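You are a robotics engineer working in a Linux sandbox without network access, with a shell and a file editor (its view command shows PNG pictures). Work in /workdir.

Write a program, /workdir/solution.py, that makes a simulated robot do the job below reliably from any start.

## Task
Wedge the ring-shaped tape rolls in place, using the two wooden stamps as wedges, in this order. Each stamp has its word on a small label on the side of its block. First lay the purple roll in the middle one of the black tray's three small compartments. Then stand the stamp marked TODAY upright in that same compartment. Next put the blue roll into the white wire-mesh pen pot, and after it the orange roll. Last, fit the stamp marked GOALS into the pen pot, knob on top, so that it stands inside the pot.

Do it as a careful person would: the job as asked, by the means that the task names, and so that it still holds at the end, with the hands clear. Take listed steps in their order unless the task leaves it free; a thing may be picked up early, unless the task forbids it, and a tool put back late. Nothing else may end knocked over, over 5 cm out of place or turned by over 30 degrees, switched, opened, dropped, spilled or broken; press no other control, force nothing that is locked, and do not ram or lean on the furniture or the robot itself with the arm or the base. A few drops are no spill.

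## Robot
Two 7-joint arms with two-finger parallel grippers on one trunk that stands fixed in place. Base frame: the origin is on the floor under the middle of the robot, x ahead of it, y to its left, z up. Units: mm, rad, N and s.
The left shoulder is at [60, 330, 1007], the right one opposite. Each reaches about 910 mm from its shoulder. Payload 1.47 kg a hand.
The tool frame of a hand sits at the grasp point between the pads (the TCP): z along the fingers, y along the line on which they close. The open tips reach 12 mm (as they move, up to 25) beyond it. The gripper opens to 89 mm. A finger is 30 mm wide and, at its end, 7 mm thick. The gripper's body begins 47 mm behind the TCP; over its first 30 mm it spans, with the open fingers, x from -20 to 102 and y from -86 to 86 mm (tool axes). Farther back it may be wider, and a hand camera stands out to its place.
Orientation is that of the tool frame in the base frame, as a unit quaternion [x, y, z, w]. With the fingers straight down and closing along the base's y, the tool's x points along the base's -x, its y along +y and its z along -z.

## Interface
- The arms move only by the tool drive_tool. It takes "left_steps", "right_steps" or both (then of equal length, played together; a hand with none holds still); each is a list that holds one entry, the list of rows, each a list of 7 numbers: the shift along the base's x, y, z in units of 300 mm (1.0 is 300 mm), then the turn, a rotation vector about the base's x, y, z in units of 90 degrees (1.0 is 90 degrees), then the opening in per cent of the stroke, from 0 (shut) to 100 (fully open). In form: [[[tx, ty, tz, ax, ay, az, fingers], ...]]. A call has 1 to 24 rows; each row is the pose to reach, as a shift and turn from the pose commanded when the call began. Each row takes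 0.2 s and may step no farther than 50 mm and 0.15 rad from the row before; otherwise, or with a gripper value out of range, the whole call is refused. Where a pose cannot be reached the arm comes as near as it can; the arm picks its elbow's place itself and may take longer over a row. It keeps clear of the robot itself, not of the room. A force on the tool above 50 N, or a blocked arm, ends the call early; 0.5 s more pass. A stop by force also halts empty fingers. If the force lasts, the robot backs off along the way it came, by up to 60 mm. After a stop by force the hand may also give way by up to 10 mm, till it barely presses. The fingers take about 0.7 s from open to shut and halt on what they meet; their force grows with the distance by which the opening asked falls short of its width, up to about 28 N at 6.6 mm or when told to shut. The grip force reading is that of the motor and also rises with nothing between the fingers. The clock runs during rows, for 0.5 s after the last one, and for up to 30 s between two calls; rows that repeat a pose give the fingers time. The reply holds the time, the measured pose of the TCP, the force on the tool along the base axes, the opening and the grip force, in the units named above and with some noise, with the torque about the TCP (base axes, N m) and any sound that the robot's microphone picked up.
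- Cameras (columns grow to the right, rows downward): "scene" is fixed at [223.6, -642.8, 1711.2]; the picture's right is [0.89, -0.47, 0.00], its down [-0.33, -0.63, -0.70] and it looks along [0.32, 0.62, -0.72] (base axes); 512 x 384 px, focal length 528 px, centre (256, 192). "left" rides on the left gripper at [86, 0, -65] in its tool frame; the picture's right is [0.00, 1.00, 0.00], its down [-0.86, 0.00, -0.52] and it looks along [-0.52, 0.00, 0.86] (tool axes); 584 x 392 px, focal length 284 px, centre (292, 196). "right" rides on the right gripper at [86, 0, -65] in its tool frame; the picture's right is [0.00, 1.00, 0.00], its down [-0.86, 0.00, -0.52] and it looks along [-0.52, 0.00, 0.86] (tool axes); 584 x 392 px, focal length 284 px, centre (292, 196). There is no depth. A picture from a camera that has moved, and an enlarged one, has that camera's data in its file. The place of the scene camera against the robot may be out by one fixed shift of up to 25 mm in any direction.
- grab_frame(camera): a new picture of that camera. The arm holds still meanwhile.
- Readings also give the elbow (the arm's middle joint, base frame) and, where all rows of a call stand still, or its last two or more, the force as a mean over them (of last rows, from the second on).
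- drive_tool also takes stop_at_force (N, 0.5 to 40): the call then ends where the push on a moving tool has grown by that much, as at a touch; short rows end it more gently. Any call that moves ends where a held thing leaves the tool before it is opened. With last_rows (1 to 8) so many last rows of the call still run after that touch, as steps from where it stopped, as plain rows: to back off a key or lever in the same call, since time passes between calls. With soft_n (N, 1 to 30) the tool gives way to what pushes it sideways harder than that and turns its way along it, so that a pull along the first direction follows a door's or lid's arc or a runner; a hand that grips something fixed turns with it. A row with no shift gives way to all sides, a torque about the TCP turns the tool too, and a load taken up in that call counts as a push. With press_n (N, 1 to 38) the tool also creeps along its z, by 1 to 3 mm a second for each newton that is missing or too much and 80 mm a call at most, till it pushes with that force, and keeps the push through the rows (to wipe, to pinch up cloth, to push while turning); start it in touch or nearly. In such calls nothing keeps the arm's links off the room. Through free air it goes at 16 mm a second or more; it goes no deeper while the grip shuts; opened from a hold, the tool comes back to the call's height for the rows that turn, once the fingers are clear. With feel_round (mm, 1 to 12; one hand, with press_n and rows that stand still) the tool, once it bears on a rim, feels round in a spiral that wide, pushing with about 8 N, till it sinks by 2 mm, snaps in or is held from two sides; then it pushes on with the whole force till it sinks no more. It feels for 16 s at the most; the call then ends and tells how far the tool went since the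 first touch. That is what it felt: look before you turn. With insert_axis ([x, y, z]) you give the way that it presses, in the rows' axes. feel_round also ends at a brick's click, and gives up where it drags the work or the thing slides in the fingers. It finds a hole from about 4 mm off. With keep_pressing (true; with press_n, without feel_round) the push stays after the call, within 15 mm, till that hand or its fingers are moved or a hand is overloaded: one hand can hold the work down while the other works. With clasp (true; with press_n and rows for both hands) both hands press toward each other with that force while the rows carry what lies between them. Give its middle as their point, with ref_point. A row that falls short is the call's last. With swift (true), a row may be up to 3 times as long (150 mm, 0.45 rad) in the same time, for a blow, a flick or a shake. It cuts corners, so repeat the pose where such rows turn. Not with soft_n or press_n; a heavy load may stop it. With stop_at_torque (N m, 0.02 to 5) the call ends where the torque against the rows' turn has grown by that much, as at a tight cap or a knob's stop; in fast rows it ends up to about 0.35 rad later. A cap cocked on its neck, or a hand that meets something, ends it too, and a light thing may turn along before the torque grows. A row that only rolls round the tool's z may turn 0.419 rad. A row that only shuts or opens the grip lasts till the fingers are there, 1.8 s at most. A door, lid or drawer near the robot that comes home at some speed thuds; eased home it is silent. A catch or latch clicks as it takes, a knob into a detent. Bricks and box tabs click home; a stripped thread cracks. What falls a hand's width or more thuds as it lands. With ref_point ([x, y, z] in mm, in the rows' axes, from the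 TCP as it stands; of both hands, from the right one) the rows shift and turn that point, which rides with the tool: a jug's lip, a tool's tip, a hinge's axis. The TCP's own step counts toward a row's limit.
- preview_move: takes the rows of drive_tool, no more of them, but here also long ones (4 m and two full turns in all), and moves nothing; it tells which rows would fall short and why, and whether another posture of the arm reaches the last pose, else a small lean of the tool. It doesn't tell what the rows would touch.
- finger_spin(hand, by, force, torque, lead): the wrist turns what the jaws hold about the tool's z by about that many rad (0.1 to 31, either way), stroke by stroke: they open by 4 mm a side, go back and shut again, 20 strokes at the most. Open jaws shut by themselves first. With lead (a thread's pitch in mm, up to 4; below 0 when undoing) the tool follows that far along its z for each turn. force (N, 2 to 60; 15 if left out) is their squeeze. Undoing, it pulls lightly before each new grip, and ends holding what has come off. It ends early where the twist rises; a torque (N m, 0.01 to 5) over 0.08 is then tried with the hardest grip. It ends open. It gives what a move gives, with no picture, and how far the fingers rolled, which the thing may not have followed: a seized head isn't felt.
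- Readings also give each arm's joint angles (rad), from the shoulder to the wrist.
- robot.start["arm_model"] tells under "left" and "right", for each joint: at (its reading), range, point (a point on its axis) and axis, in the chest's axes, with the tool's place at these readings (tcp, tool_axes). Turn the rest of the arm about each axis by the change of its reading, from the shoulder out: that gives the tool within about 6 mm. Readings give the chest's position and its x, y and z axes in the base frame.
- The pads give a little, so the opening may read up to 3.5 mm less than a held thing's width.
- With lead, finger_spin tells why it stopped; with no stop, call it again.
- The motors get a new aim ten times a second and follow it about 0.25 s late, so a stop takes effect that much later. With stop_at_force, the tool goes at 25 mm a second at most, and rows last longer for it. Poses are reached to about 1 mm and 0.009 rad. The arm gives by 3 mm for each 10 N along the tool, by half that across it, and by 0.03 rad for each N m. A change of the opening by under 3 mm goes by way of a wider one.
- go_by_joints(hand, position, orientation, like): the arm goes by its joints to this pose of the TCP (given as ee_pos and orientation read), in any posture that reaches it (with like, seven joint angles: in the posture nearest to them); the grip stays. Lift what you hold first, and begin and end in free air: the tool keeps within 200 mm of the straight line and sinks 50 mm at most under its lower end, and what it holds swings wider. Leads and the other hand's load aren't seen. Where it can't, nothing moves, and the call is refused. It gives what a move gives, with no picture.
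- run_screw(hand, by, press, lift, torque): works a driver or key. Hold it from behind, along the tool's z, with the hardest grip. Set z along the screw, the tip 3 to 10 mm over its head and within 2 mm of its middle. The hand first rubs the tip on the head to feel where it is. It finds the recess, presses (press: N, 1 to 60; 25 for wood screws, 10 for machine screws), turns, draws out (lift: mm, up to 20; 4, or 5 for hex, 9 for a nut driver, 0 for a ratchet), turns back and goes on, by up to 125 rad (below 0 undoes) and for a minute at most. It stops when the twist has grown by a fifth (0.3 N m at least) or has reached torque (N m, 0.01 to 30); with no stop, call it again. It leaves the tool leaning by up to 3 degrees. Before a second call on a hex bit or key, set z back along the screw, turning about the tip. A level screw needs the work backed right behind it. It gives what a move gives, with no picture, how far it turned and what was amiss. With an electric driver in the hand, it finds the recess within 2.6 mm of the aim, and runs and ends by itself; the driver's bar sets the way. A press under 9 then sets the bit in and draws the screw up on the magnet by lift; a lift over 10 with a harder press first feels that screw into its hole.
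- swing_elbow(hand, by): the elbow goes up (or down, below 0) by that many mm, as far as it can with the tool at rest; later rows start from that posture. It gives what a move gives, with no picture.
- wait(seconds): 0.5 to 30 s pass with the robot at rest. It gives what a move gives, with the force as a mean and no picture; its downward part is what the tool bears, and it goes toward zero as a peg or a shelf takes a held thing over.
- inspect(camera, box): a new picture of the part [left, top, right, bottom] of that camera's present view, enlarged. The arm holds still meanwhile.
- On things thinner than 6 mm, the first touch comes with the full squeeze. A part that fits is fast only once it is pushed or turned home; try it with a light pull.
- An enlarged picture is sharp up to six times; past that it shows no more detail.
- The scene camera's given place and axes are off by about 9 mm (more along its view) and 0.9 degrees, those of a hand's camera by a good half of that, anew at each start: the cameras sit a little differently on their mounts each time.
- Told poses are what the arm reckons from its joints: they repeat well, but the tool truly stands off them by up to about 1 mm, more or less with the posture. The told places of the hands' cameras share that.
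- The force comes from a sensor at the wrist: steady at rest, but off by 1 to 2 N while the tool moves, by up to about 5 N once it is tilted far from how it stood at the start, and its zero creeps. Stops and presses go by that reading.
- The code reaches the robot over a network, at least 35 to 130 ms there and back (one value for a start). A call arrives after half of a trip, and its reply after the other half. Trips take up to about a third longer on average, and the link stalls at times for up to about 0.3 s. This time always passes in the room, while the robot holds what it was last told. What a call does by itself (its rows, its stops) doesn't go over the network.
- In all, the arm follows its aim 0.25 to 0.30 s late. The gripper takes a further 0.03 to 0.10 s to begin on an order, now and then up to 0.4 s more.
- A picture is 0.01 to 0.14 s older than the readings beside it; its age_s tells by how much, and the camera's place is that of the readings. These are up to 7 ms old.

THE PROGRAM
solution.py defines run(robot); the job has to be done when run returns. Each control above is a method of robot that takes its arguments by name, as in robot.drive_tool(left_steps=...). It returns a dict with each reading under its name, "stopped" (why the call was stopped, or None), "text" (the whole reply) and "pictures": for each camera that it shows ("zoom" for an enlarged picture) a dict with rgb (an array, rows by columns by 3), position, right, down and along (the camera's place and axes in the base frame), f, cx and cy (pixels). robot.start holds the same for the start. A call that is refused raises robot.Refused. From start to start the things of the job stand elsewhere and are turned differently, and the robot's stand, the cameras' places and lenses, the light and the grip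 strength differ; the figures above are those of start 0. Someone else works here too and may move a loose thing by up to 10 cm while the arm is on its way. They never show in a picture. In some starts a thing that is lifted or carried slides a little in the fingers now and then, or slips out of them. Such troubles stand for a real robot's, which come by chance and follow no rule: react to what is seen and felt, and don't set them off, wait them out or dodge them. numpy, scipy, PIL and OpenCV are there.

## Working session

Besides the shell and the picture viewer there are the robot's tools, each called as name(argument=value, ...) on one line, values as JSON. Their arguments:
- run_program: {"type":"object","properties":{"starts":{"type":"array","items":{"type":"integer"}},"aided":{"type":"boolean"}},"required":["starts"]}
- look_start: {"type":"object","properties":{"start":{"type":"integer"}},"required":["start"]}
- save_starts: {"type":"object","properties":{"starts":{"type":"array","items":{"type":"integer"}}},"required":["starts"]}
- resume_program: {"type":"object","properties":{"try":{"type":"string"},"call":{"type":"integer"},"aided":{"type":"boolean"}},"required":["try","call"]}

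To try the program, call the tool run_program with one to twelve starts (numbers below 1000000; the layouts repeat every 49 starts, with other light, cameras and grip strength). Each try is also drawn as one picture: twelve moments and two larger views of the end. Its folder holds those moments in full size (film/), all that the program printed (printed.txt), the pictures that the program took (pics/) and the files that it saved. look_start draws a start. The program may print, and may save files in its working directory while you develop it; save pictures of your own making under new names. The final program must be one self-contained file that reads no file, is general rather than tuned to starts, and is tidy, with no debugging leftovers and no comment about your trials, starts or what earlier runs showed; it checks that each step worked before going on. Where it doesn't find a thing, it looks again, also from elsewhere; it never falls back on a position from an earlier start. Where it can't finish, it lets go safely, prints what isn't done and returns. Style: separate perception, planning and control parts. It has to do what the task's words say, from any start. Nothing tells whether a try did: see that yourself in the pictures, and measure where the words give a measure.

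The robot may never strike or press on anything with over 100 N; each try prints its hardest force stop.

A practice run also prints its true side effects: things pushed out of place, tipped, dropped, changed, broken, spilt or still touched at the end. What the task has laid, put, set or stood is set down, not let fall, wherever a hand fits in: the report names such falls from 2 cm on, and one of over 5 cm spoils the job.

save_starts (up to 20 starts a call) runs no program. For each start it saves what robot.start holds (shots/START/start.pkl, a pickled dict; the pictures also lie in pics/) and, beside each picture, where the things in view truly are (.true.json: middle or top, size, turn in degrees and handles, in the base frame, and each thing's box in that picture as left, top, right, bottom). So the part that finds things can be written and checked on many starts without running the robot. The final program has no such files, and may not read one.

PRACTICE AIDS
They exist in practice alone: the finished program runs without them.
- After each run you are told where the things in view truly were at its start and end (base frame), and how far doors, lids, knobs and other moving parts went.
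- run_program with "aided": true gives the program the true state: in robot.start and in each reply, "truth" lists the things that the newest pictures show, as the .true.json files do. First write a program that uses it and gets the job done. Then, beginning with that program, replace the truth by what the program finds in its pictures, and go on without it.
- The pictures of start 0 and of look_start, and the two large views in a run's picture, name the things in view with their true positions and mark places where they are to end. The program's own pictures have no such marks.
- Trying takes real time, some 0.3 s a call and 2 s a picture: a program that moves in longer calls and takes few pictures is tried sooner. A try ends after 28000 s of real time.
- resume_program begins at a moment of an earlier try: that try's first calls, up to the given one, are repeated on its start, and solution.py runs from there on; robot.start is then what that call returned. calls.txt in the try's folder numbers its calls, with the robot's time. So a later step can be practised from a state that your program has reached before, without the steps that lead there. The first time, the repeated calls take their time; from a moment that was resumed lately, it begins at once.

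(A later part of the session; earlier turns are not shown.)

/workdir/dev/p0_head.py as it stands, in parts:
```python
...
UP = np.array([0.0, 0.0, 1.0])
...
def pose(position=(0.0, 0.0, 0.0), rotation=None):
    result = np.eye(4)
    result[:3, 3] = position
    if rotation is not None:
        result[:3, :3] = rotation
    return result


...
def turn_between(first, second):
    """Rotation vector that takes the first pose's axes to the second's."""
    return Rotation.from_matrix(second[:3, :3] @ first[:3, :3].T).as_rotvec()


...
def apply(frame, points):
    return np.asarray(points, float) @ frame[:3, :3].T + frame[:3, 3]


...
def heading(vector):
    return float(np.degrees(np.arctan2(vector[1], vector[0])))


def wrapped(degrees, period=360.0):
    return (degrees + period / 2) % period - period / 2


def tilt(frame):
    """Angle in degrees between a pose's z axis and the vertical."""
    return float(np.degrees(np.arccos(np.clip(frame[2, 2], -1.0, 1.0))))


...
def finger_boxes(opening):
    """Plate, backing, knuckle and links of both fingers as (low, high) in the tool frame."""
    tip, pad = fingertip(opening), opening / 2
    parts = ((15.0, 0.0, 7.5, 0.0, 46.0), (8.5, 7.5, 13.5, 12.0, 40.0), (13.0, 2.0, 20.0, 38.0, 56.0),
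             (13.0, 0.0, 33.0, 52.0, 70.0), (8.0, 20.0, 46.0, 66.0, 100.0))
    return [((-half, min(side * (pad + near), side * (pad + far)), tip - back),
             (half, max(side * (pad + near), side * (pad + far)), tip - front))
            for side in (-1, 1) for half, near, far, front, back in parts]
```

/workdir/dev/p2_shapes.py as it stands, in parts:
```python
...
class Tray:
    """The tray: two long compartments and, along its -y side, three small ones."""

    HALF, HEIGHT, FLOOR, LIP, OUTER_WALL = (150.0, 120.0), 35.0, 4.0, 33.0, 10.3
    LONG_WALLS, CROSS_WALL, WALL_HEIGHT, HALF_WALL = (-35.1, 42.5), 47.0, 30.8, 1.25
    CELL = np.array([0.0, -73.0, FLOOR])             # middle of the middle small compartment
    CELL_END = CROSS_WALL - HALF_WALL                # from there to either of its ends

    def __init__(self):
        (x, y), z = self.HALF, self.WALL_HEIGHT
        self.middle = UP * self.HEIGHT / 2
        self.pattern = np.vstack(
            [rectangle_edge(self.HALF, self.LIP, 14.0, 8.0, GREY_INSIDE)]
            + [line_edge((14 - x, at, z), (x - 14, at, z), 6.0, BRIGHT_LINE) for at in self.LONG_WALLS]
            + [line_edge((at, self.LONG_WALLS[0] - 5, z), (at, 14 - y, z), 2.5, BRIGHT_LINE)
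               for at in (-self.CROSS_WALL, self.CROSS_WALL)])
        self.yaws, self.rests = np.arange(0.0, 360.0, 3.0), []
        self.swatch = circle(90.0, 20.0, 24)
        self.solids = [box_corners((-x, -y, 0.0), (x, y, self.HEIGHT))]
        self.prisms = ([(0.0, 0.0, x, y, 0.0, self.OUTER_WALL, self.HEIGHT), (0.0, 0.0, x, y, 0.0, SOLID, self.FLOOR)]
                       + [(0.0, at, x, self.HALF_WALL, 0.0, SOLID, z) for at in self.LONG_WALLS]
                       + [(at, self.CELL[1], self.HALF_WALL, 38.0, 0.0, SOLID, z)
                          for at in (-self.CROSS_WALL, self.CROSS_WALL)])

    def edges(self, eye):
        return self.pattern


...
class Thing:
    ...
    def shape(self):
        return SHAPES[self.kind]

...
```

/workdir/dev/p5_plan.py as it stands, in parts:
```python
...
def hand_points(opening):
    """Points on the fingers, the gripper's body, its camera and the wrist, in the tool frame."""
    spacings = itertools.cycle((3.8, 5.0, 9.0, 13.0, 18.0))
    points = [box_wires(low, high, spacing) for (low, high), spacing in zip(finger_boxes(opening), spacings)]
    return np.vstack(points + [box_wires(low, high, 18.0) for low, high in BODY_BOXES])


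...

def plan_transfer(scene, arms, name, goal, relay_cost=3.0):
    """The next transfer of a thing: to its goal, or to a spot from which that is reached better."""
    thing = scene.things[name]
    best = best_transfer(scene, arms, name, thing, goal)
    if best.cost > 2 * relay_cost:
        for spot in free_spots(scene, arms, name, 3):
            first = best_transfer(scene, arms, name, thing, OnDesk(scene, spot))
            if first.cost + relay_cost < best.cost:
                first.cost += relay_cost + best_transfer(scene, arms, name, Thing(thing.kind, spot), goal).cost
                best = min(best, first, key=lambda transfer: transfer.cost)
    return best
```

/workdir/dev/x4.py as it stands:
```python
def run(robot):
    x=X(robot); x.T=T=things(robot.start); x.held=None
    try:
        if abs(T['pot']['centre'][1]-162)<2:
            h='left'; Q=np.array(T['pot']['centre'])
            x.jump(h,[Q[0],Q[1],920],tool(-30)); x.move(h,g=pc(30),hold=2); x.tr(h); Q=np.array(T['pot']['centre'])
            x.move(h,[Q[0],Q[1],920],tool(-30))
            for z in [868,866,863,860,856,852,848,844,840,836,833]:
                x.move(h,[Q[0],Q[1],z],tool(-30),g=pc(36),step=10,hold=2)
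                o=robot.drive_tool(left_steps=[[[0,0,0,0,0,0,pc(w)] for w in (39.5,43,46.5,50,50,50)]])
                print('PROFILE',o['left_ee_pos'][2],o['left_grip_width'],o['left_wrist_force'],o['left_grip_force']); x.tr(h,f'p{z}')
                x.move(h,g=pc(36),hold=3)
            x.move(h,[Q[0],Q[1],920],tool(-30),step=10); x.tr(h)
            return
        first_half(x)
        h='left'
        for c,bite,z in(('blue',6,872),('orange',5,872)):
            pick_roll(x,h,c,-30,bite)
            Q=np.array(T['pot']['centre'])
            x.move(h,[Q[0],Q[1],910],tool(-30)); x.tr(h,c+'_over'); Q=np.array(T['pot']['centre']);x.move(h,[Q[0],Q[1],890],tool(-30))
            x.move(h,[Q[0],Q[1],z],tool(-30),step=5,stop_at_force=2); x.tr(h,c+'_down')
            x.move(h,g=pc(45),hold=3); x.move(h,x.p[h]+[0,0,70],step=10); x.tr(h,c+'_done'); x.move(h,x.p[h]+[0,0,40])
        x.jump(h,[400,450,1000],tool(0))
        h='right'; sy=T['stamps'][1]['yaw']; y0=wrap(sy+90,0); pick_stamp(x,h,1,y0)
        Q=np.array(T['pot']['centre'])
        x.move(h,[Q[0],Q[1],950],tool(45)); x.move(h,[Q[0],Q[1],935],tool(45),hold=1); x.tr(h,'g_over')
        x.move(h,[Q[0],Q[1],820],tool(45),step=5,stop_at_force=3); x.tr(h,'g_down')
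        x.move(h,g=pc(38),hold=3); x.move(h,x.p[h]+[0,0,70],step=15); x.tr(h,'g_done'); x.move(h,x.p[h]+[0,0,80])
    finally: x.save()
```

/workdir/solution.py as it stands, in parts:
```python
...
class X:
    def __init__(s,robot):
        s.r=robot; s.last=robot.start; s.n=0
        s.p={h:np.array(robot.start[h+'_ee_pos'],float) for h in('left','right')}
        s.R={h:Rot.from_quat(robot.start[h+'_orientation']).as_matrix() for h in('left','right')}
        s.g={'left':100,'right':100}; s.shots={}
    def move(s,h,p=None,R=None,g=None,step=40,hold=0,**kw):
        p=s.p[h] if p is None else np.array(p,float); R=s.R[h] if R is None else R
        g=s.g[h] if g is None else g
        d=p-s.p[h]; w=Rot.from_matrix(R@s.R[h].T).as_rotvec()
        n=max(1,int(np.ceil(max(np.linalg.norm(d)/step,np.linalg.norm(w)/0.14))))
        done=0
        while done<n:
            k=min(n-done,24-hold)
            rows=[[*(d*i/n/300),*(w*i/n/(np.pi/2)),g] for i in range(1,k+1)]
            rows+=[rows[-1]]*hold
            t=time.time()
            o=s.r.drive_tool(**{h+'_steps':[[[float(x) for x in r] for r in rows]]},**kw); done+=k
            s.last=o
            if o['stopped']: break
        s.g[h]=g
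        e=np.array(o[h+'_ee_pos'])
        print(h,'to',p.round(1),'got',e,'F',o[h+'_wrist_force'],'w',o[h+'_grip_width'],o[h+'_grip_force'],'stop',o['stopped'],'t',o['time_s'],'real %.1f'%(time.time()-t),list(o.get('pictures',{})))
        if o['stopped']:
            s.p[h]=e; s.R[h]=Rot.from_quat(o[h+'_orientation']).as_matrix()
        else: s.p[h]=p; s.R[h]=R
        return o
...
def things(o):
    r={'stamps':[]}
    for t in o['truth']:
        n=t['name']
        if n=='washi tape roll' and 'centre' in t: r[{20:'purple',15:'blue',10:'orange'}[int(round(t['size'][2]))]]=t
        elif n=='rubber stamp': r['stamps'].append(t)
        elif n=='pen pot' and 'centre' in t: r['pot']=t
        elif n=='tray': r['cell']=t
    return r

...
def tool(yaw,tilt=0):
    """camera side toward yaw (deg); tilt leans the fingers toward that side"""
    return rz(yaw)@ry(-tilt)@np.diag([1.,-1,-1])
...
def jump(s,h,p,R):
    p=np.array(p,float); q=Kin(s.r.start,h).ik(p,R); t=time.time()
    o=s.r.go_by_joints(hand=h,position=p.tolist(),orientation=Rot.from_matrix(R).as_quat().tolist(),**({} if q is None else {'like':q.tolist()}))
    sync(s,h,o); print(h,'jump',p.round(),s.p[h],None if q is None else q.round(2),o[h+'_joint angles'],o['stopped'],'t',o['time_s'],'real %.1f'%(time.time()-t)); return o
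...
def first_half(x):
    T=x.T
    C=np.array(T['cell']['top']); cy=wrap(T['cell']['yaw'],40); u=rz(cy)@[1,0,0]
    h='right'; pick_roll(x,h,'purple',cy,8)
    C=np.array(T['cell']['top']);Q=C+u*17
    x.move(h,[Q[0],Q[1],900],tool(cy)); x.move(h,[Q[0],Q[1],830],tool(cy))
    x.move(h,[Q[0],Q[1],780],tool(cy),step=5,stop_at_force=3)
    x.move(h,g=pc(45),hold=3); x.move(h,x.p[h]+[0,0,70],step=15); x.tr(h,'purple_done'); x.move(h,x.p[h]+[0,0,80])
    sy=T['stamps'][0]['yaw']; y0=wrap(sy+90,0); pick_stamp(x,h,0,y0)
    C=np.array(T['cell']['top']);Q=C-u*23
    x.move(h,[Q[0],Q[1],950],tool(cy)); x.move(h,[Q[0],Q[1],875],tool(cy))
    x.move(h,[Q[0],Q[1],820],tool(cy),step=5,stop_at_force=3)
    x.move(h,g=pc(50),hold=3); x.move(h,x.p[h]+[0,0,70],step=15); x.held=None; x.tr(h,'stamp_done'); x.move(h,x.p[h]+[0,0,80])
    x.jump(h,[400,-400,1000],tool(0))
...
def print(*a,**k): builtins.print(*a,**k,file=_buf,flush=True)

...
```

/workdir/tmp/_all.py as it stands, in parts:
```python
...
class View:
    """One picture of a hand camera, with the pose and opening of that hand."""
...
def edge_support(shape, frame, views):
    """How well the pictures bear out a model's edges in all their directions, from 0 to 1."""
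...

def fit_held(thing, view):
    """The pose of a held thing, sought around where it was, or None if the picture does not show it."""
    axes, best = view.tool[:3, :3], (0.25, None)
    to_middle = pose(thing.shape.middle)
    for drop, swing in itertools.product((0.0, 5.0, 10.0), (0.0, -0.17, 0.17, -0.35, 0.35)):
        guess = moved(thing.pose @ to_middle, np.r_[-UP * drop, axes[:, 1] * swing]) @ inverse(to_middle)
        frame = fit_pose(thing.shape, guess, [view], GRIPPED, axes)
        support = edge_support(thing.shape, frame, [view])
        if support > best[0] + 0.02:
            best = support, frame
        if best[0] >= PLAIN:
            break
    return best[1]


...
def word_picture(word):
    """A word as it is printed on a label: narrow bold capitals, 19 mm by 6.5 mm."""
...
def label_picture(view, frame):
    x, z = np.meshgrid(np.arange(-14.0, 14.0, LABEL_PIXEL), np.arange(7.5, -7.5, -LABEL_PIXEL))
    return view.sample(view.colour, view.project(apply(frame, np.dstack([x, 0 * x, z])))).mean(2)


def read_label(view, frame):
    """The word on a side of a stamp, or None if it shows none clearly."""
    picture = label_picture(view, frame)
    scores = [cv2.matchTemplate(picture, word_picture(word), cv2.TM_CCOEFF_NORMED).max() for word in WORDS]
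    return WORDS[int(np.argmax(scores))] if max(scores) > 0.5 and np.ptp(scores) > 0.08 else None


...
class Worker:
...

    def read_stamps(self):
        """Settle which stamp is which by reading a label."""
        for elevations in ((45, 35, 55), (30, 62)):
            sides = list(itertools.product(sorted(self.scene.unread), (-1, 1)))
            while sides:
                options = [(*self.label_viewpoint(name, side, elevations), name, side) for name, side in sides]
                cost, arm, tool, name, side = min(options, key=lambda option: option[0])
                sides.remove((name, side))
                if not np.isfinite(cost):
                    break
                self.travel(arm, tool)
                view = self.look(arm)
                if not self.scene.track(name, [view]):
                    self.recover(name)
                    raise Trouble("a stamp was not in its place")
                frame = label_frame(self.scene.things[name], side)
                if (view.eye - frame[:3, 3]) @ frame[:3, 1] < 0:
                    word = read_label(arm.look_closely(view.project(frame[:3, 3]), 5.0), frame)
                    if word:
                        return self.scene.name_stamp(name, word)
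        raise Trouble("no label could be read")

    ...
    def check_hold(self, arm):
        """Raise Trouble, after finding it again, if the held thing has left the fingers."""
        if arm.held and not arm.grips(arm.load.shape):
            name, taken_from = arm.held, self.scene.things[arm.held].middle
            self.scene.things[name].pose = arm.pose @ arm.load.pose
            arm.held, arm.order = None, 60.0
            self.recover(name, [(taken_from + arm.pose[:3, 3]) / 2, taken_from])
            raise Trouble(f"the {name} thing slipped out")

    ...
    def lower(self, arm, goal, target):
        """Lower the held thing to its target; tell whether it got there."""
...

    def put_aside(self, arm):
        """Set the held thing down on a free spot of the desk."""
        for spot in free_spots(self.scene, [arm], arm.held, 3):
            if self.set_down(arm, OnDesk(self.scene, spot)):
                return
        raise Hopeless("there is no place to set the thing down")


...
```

```bash
cd /workdir; python3 - <<'E'
import re
p='dev/p0_head.py'; s=open(p).read()
s=s.replace('''    parts = ((15.0, 0.0, 7.5, 0.0, 46.0), (8.5, 7.5, 13.5, 12.0, 40.0), (13.0, 2.0, 20.0, 38.0, 56.0),
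             (13.0, 0.0, 33.0, 52.0, 70.0), (8.0, 20.0, 46.0, 66.0, 100.0))''','''    parts = ((15.0, 0.0, 7.5, 0.0, 46.0), (8.5, 7.5, 10.5, 6.0, 12.0), (8.5, 7.5, 13.5, 12.0, 40.0),
             (13.0, 2.0, 20.0, 38.0, 56.0), (13.0, 0.0, 33.0, 52.0, 70.0), (8.0, 20.0, 46.0, 66.0, 100.0))''')
s=s.replace("Plate, backing, knuckle and links","Plate, taper, backing, knuckle and links")
open(p,'w').write(s)
p='dev/p2_shapes.py'; s=open(p).read()
s=s.replace("35.0, 4.0, 33.0, 10.3","35.0, 4.0, 33.0, 9.2").replace("[0.0, -73.0, FLOOR]","[0.0, -73.6, FLOOR]")
open(p,'w').write(s)
p='dev/p5_plan.py'; s=open(p).read()
s=s.replace("itertools.cycle((3.8, 5.0, 9.0, 13.0, 18.0))","itertools.cycle((3.8, 9.0, 5.0, 9.0, 13.0, 18.0))")
s=s.replace("relay_cost=3.0","relay_cost=3.5").replace("if best.cost > 2 * relay_cost:","if best.cost > 2.3 * relay_cost:")
open(p,'w').write(s)
E
cat > dev/z_debug.py <<'E'


# ---------------------------------------------------------------- dev harness
import pickle as _pk, time as _tm, traceback as _tb
np.set_printoptions(precision=1, suppress=True, linewidth=200)
_D = dict(t=0.0, depth=0, views=[], job=None, truth=None, n=0)
_f = open('log.txt', 'w')
def _log(*a):
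    _f.write('%6.1f c%-3d %s%s\n' % (_D['t'], _D['n'], '  ' * _D['depth'], ' '.join(str(x) for x in a))); _f.flush()
def _ps(T):
    if T is None: return 'None'
    if T[2, 2] < -0.2:
        return '[%.1f %.1f %.1f y%.0f l%.0f r%.0f]' % (*T[:3, 3], heading([-T[1, 1], T[0, 1]]), np.degrees(np.arctan2(T[2, 0], -T[2, 2])), np.degrees(np.arcsin(T[2, 1])))
    return '[%.1f %.1f %.1f y%.1f t%.1f]' % (*T[:3, 3], heading(T[:, 0]), tilt(T))
def _s(x):
    if isinstance(x, np.ndarray): return _ps(x) if x.shape == (4, 4) else str(x) if x.size < 8 else 'arr%s' % (x.shape,)
    if isinstance(x, Arm): return x.hand
    if isinstance(x, Goal): return type(x).__name__
    if isinstance(x, Transfer): return 'T(%.1f %s %s %s)' % (x.cost, x.arm and x.arm.hand, _ps(x.tool), _s(x.goal))
    if isinstance(x, Thing): return x.kind + _ps(x.pose)
    if isinstance(x, (list, tuple)): return '(' + ','.join(_s(y) for y in x[:3]) + (',..%d' % len(x) if len(x) > 3 else '') + ')'
    if isinstance(x, (View, Scene)): return type(x).__name__[0]
    if isinstance(x, (float, np.floating)): return '%.2f' % x
    return str(x)[:30]
def _wrap(owner, name, enter=True, after=None):
    fn = getattr(owner, name) if owner else globals()[name]
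    def w(*a, **k):
        args = ' '.join(_s(x) for x in (a[1:] if owner in (Worker, Job, Scene) else a))
        if enter: _log('>', name, args)
        _D['depth'] += 1; c = _tm.process_time()
        try: r = fn(*a, **k)
        except (Trouble, Hopeless) as e:
            if not getattr(e, 'told', 0): _log('!!', type(e).__name__, e); e.told = 1
            raise
        finally: _D['depth'] -= 1
        c = _tm.process_time() - c
        if not enter or r is not None: _log('<' if enter else '=', name, '' if enter else args, '->', _s(r), after(r, *a) if after else '', 'cpu %.1f' % c if c > 1 and not enter else '')
        return r
    setattr(owner, name, w) if owner else globals().__setitem__(name, w)
def _truths():
    out = []
    for t in _D['truth'] or ():
        n = t['name']
        if n == 'washi tape roll' and 'centre' in t: out.append(('roll', np.array(t['centre'], float), t))
        elif n == 'rubber stamp' and 'centre' in t: out.append(('stamp', np.array(t['centre'], float), t))
        elif n == 'pen pot' and 'centre' in t: out.append(('pot', np.array(t['centre'], float), t))
        elif n == 'tray' and 'top' in t: out.append(('tray', np.array(t['top'], float), t))
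    return out
def _err(thing):
    kind = 'roll' if isinstance(thing.shape, Roll) else thing.kind
    p = apply(thing.pose, Tray.CELL if kind == 'tray' else UP * 39 if kind == 'stamp' else thing.shape.middle)
    c = [(np.linalg.norm(p - q), p - q, t) for k, q, t in _truths() if k == kind]
    if not c: return ''
    _, d, t = min(c, key=lambda e: e[0])
    return 'ERR %s' % d + (' yaw %.1f' % wrapped(heading(thing.pose[:, 0]) - t['yaw'], 180.) if kind in ('tray', 'stamp') else '')
class _Robot:
    def __init__(s, r): s._r = r; s.start = r.start; s.Refused = r.Refused
    def __getattr__(s, n):
        def call(**k):
            try: o = getattr(s._r, n)(**k)
            except s.Refused as e: _log('REFUSED', n, str(e)[:200]); raise
            finally: _D['n'] += 1
            _D['t'] = o.get('time_s') or _D['t']
            if o.get('pictures'): _D['pic'] = list(o['pictures'].values())[0]; _D['truth'] = o.get('truth')
            if n in ('drive_tool', 'go_by_joints'):
                h = k.get('hand') or ('left' if 'left_steps' in k else 'right')
                T = pose(o[h + '_ee_pos'], Rotation.from_quat(o[h + '_orientation']).as_matrix())
                odd = [l for l in o['text'].split('\n') if any(w in l.lower() for w in ('sound', 'short', 'thud', 'left the'))]
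                _log('.', n[:5], h[0], len(k[h + '_steps'][0]) if n == 'drive_tool' else '', 'f' if 'stop_at_force' in k else '', _ps(T), 'w', o[h + '_grip_width'], 'F', o[h + '_wrist_force'], 'STOP ' + str(o['stopped'])[:90] if o['stopped'] else '', str(odd)[:200] if odd else '')
            return o
        return call
_vi = View.__init__
def _view_init(self, picture, camera, tool, opening):
    _vi(self, picture, camera, tool, opening)
    j = _D['job']; arm = [a for a in j.arms if a.camera is camera][0]; self.no = len(_D['views'])
    pic = {k: v for k, v in picture.items() if k != 'rgb'}; pic['png'] = cv2.imencode('.png', np.asarray(picture['rgb']))[1]
    _D['views'].append(dict(pic=pic, hand=arm.hand, tool=tool, opening=opening, seat=camera.seat, mount=camera.mount, cast=camera.cast.copy(), held=arm.held,
                            load=arm.load.pose.copy() if arm.held else None, things={n: t.pose.copy() for n, t in j.scene.things.items()}, truth=_D['truth'], call=_D['n']))
    _log('VIEW', self.no)
View.__init__ = _view_init
for _n in ('explore', 'recover', 'read_stamps', 'take', 'line_up', 'lower', 'let_go', 'put_aside', 'park'):
    if _n != 'park': _wrap(Worker, _n)
for _n in ('do_step', 'inspect', 'finish'): _wrap(Job, _n)
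_wrap(Scene, 'take_in', False, lambda r, S, v: ''.join('\n            %s %s' % (n, _ps(t.pose)) for n, t in S.things.items()))
_wrap(Scene, 'track', False, lambda r, S, n, v, *a: _ps(S.things[n].pose) + ' s%.2f ' % edge_support(S.things[n].shape, S.things[n].pose, v) + _err(S.things[n]))
_wrap(Scene, 'search', False, lambda r, S, n, *a: _ps(S.things[n].pose) + ' ' + _err(S.things[n]))
_wrap(None, 'plan_transfer', False)
_wrap(None, 'fit_held', False, lambda r, t, v: '' if r is None else 's%.2f d%s %s' % (edge_support(t.shape, r, [v]), np.r_[(apply(r, t.shape.middle) - t.middle) @ v.tool[:3, :3], np.degrees(turn_between(t.pose, r) @ v.tool[:3, :3])], _err(Thing(t.kind, r))))
_wrap(None, 'read_label', False, lambda r, v, f: str(np.array([100 * cv2.matchTemplate(label_picture(v, f), word_picture(w), cv2.TM_CCOEFF_NORMED).max() for w in WORDS])))
_ji = Job.__init__
def _job_init(self, robot): _D['job'] = self; _ji(self, robot)
Job.__init__ = _job_init
_run = run
def run(robot):
    try: _run(_Robot(robot))
    except Exception: _log(_tb.format_exc()); print(_tb.format_exc()[-600:])
    j = _D['job']
    _log('END', j.undone, ''.join('\n            %s %s' % (n, _ps(t.pose)) for n, t in j.scene.things.items()), 'cpu', _tm.process_time())
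    _pk.dump(dict(views=_D['views'], desk=j.scene.desk and {k: v for k, v in j.scene.desk.__dict__.items() if k != 'grid'}), open('views.pkl', 'wb'))
E
cat > mk.sh <<'E'
#!/bin/bash
cd /workdir; cat dev/p[0-9]*.py > solution.py; [ "$1" = d ] && cat dev/z_debug.py >> solution.py; python3 -m py_compile solution.py && wc -l solution.py
E
chmod +x mk.sh; ./mk.sh d; python3 tmp/t13.py 0 3 20 25 31
```

```text
1883 solution.py
0 pur r44 c8.9 o16 | TOD r20 c1.1 | blu l44 c5.5 d9 | ora l36 c8.4 | GOA r0 c9.7 relay | GOA l36 c5.7 15s
3 pur r0 c4.2 o16 | TOD r10 c1.8 | blu l0 c4.4 d0 | ora l20 c5.4 | GOA r10 c2.8 6s
20 pur r0 c4.1 o16 | TOD r0 c0.3 | blu l0 c4.4 d0 | ora l20 c5.2 | GOA r0 c2.0 8s
25 pur r36 c9.2 o16 | TOD r0 c0.7 | blu l20 c4.5 d9 | ora l20 c5.6 | GOA r0 c6.8 relay | GOA l10 c2.8 21s
31 pur r0 c4.2 o16 | TOD r0 c0.4 | blu l10 c4.5 d0 | ora l20 c5.4 | GOA l10 c3.5 7s
```

run_program(starts=[3,20], aided=true)

```text
start 3: the program ran to its end; ended at 491 s after 339 calls; force stops 0; side effects: none; picture: runs/009_start3/film.png
truly, at the start (base frame, mm): washi tape roll middle [557.0, -316.0, 760.0], turned -30.0 degrees; tray top [656.0, -147.0, 754.0], turned 13.0 degrees; rubber stamp middle [681.0, -352.0, 789.0], turned 112.0 degrees; washi tape roll middle [431.0, 150.0, 757.0], turned 77.0 degrees; pen pot middle [592.0, 166.0, 799.0], turned -95.0 degrees; washi tape roll middle [532.0, 268.0, 755.0], turned -72.0 degrees; rubber stamp middle [576.0, -551.0, 789.0], turned -37.0 degrees; pen pot top [592.0, 166.0, 754.0], turned -95.0 degrees; drawer tray middle [639.0, -76.0, 767.0], turned 13.0 degrees
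truly, at the end (base frame, mm): washi tape roll middle [631.0, -154.0, 764.0], turned -32.0 degrees; tray top [653.0, -148.0, 754.0], turned 13.0 degrees; rubber stamp middle [666.0, -149.0, 793.0], turned -77.0 degrees; washi tape roll middle [590.0, 179.0, 761.0], turned 40.0 degrees; pen pot middle [602.0, 170.0, 799.0], turned -93.0 degrees; washi tape roll middle [613.0, 161.0, 769.0], turned -40.0 degrees; rubber stamp middle [611.0, 163.0, 818.0], turned -29.0 degrees; pen pot top [602.0, 170.0, 754.0], turned -93.0 degrees
truly, parts that move: pink sticker book cover turns from 0 (shut) to 180 (open) degrees: -0 at the start, -0 to -0 on the way, -0 at the end; yellow notebook cover turns from 0 (shut) to 180 (open) degrees: 0 at the start, 0 to 0 on the way, 0 at the end; zip pull turns from 0 (shut) to 25 (open) degrees: -5.5 at the start, -5.5 to -5.5 on the way, -5.5 at the end; key ring turns from 0 (shut) to 120 (open) degrees: -3.5 at the start, -3.5 to -3.5 on the way, -3.5 at the end; black sticker album cover turns from 0 (shut) to 180 (open) degrees: -0 at the start, -0 to -0 on the way, -0 at the end; white memo book cover turns from 0 (shut) to 180 (open) degrees: -0 at the start, -0 to -0 on the way, -0 at the end; grey notebook cover turns from 0 (shut) to 180 (open) degrees: -0 at the start, -0 to -0 on the way, -0 at the end
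Stopped: lost sight of the GOALS thing
Not done: fit the GOALS stamp into the pen pot

start 20: the program ran to its end; ended at 263 s after 130 calls; force stops 0; side effects: none; picture: runs/009_start20/film.png
truly, at the start (base frame, mm): washi tape roll middle [605.0, -283.0, 760.0], turned 73.0 degrees; tray top [592.0, -29.0, 754.0], turned -93.0 degrees; rubber stamp middle [444.0, -417.0, 789.0], turned 150.0 degrees; washi tape roll middle [469.0, 222.0, 757.0], turned -6.0 degrees; pen pot middle [456.0, 109.0, 799.0], turned 34.0 degrees; washi tape roll middle [544.0, 428.0, 755.0], turned 70.0 degrees; rubber stamp middle [534.0, -589.0, 789.0], turned -89.0 degrees; pen pot top [456.0, 109.0, 754.0], turned 34.0 degrees; drawer tray middle [665.0, -33.0, 767.0], turned -93.0 degrees
truly, at the end (base frame, mm): washi tape roll middle [593.0, -6.0, 764.0], turned 163.0 degrees; tray top [592.0, -29.0, 754.0], turned -93.0 degrees; rubber stamp middle [590.0, -42.0, 793.0], turned 177.0 degrees; washi tape roll middle [460.0, 107.0, 761.0], turned -6.0 degrees; pen pot middle [462.0, 108.0, 799.0], turned 26.0 degrees; washi tape roll middle [457.0, 108.0, 774.0], turned 64.0 degrees; rubber stamp middle [460.0, 109.0, 818.0], turned -61.0 degrees; pen pot top [462.0, 108.0, 754.0], turned 26.0 degrees
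truly, parts that move: pink sticker book cover turns from 0 (shut) to 180 (open) degrees: -0 at the start, -0 to -0 on the way, -0 at the end; zip pull turns from 0 (shut) to 25 (open) degrees: -5.5 at the start, -5.5 to -5.5 on the way, -5.5 at the end; key ring turns from 0 (shut) to 120 (open) degrees: -3.5 at the start, -3.5 to -3.5 on the way, -3.5 at the end; white memo book cover turns from 0 (shut) to 180 (open) degrees: -0 at the start, -0 to -0 on the way, -0 at the end; yellow notebook cover turns from 0 (shut) to 180 (open) degrees: 0 at the start, 0 to 0 on the way, 0 at the end; grey notebook cover turns from 0 (shut) to 180 (open) degrees: -0 at the start, -0 to -0 on the way, -0 at the end
```

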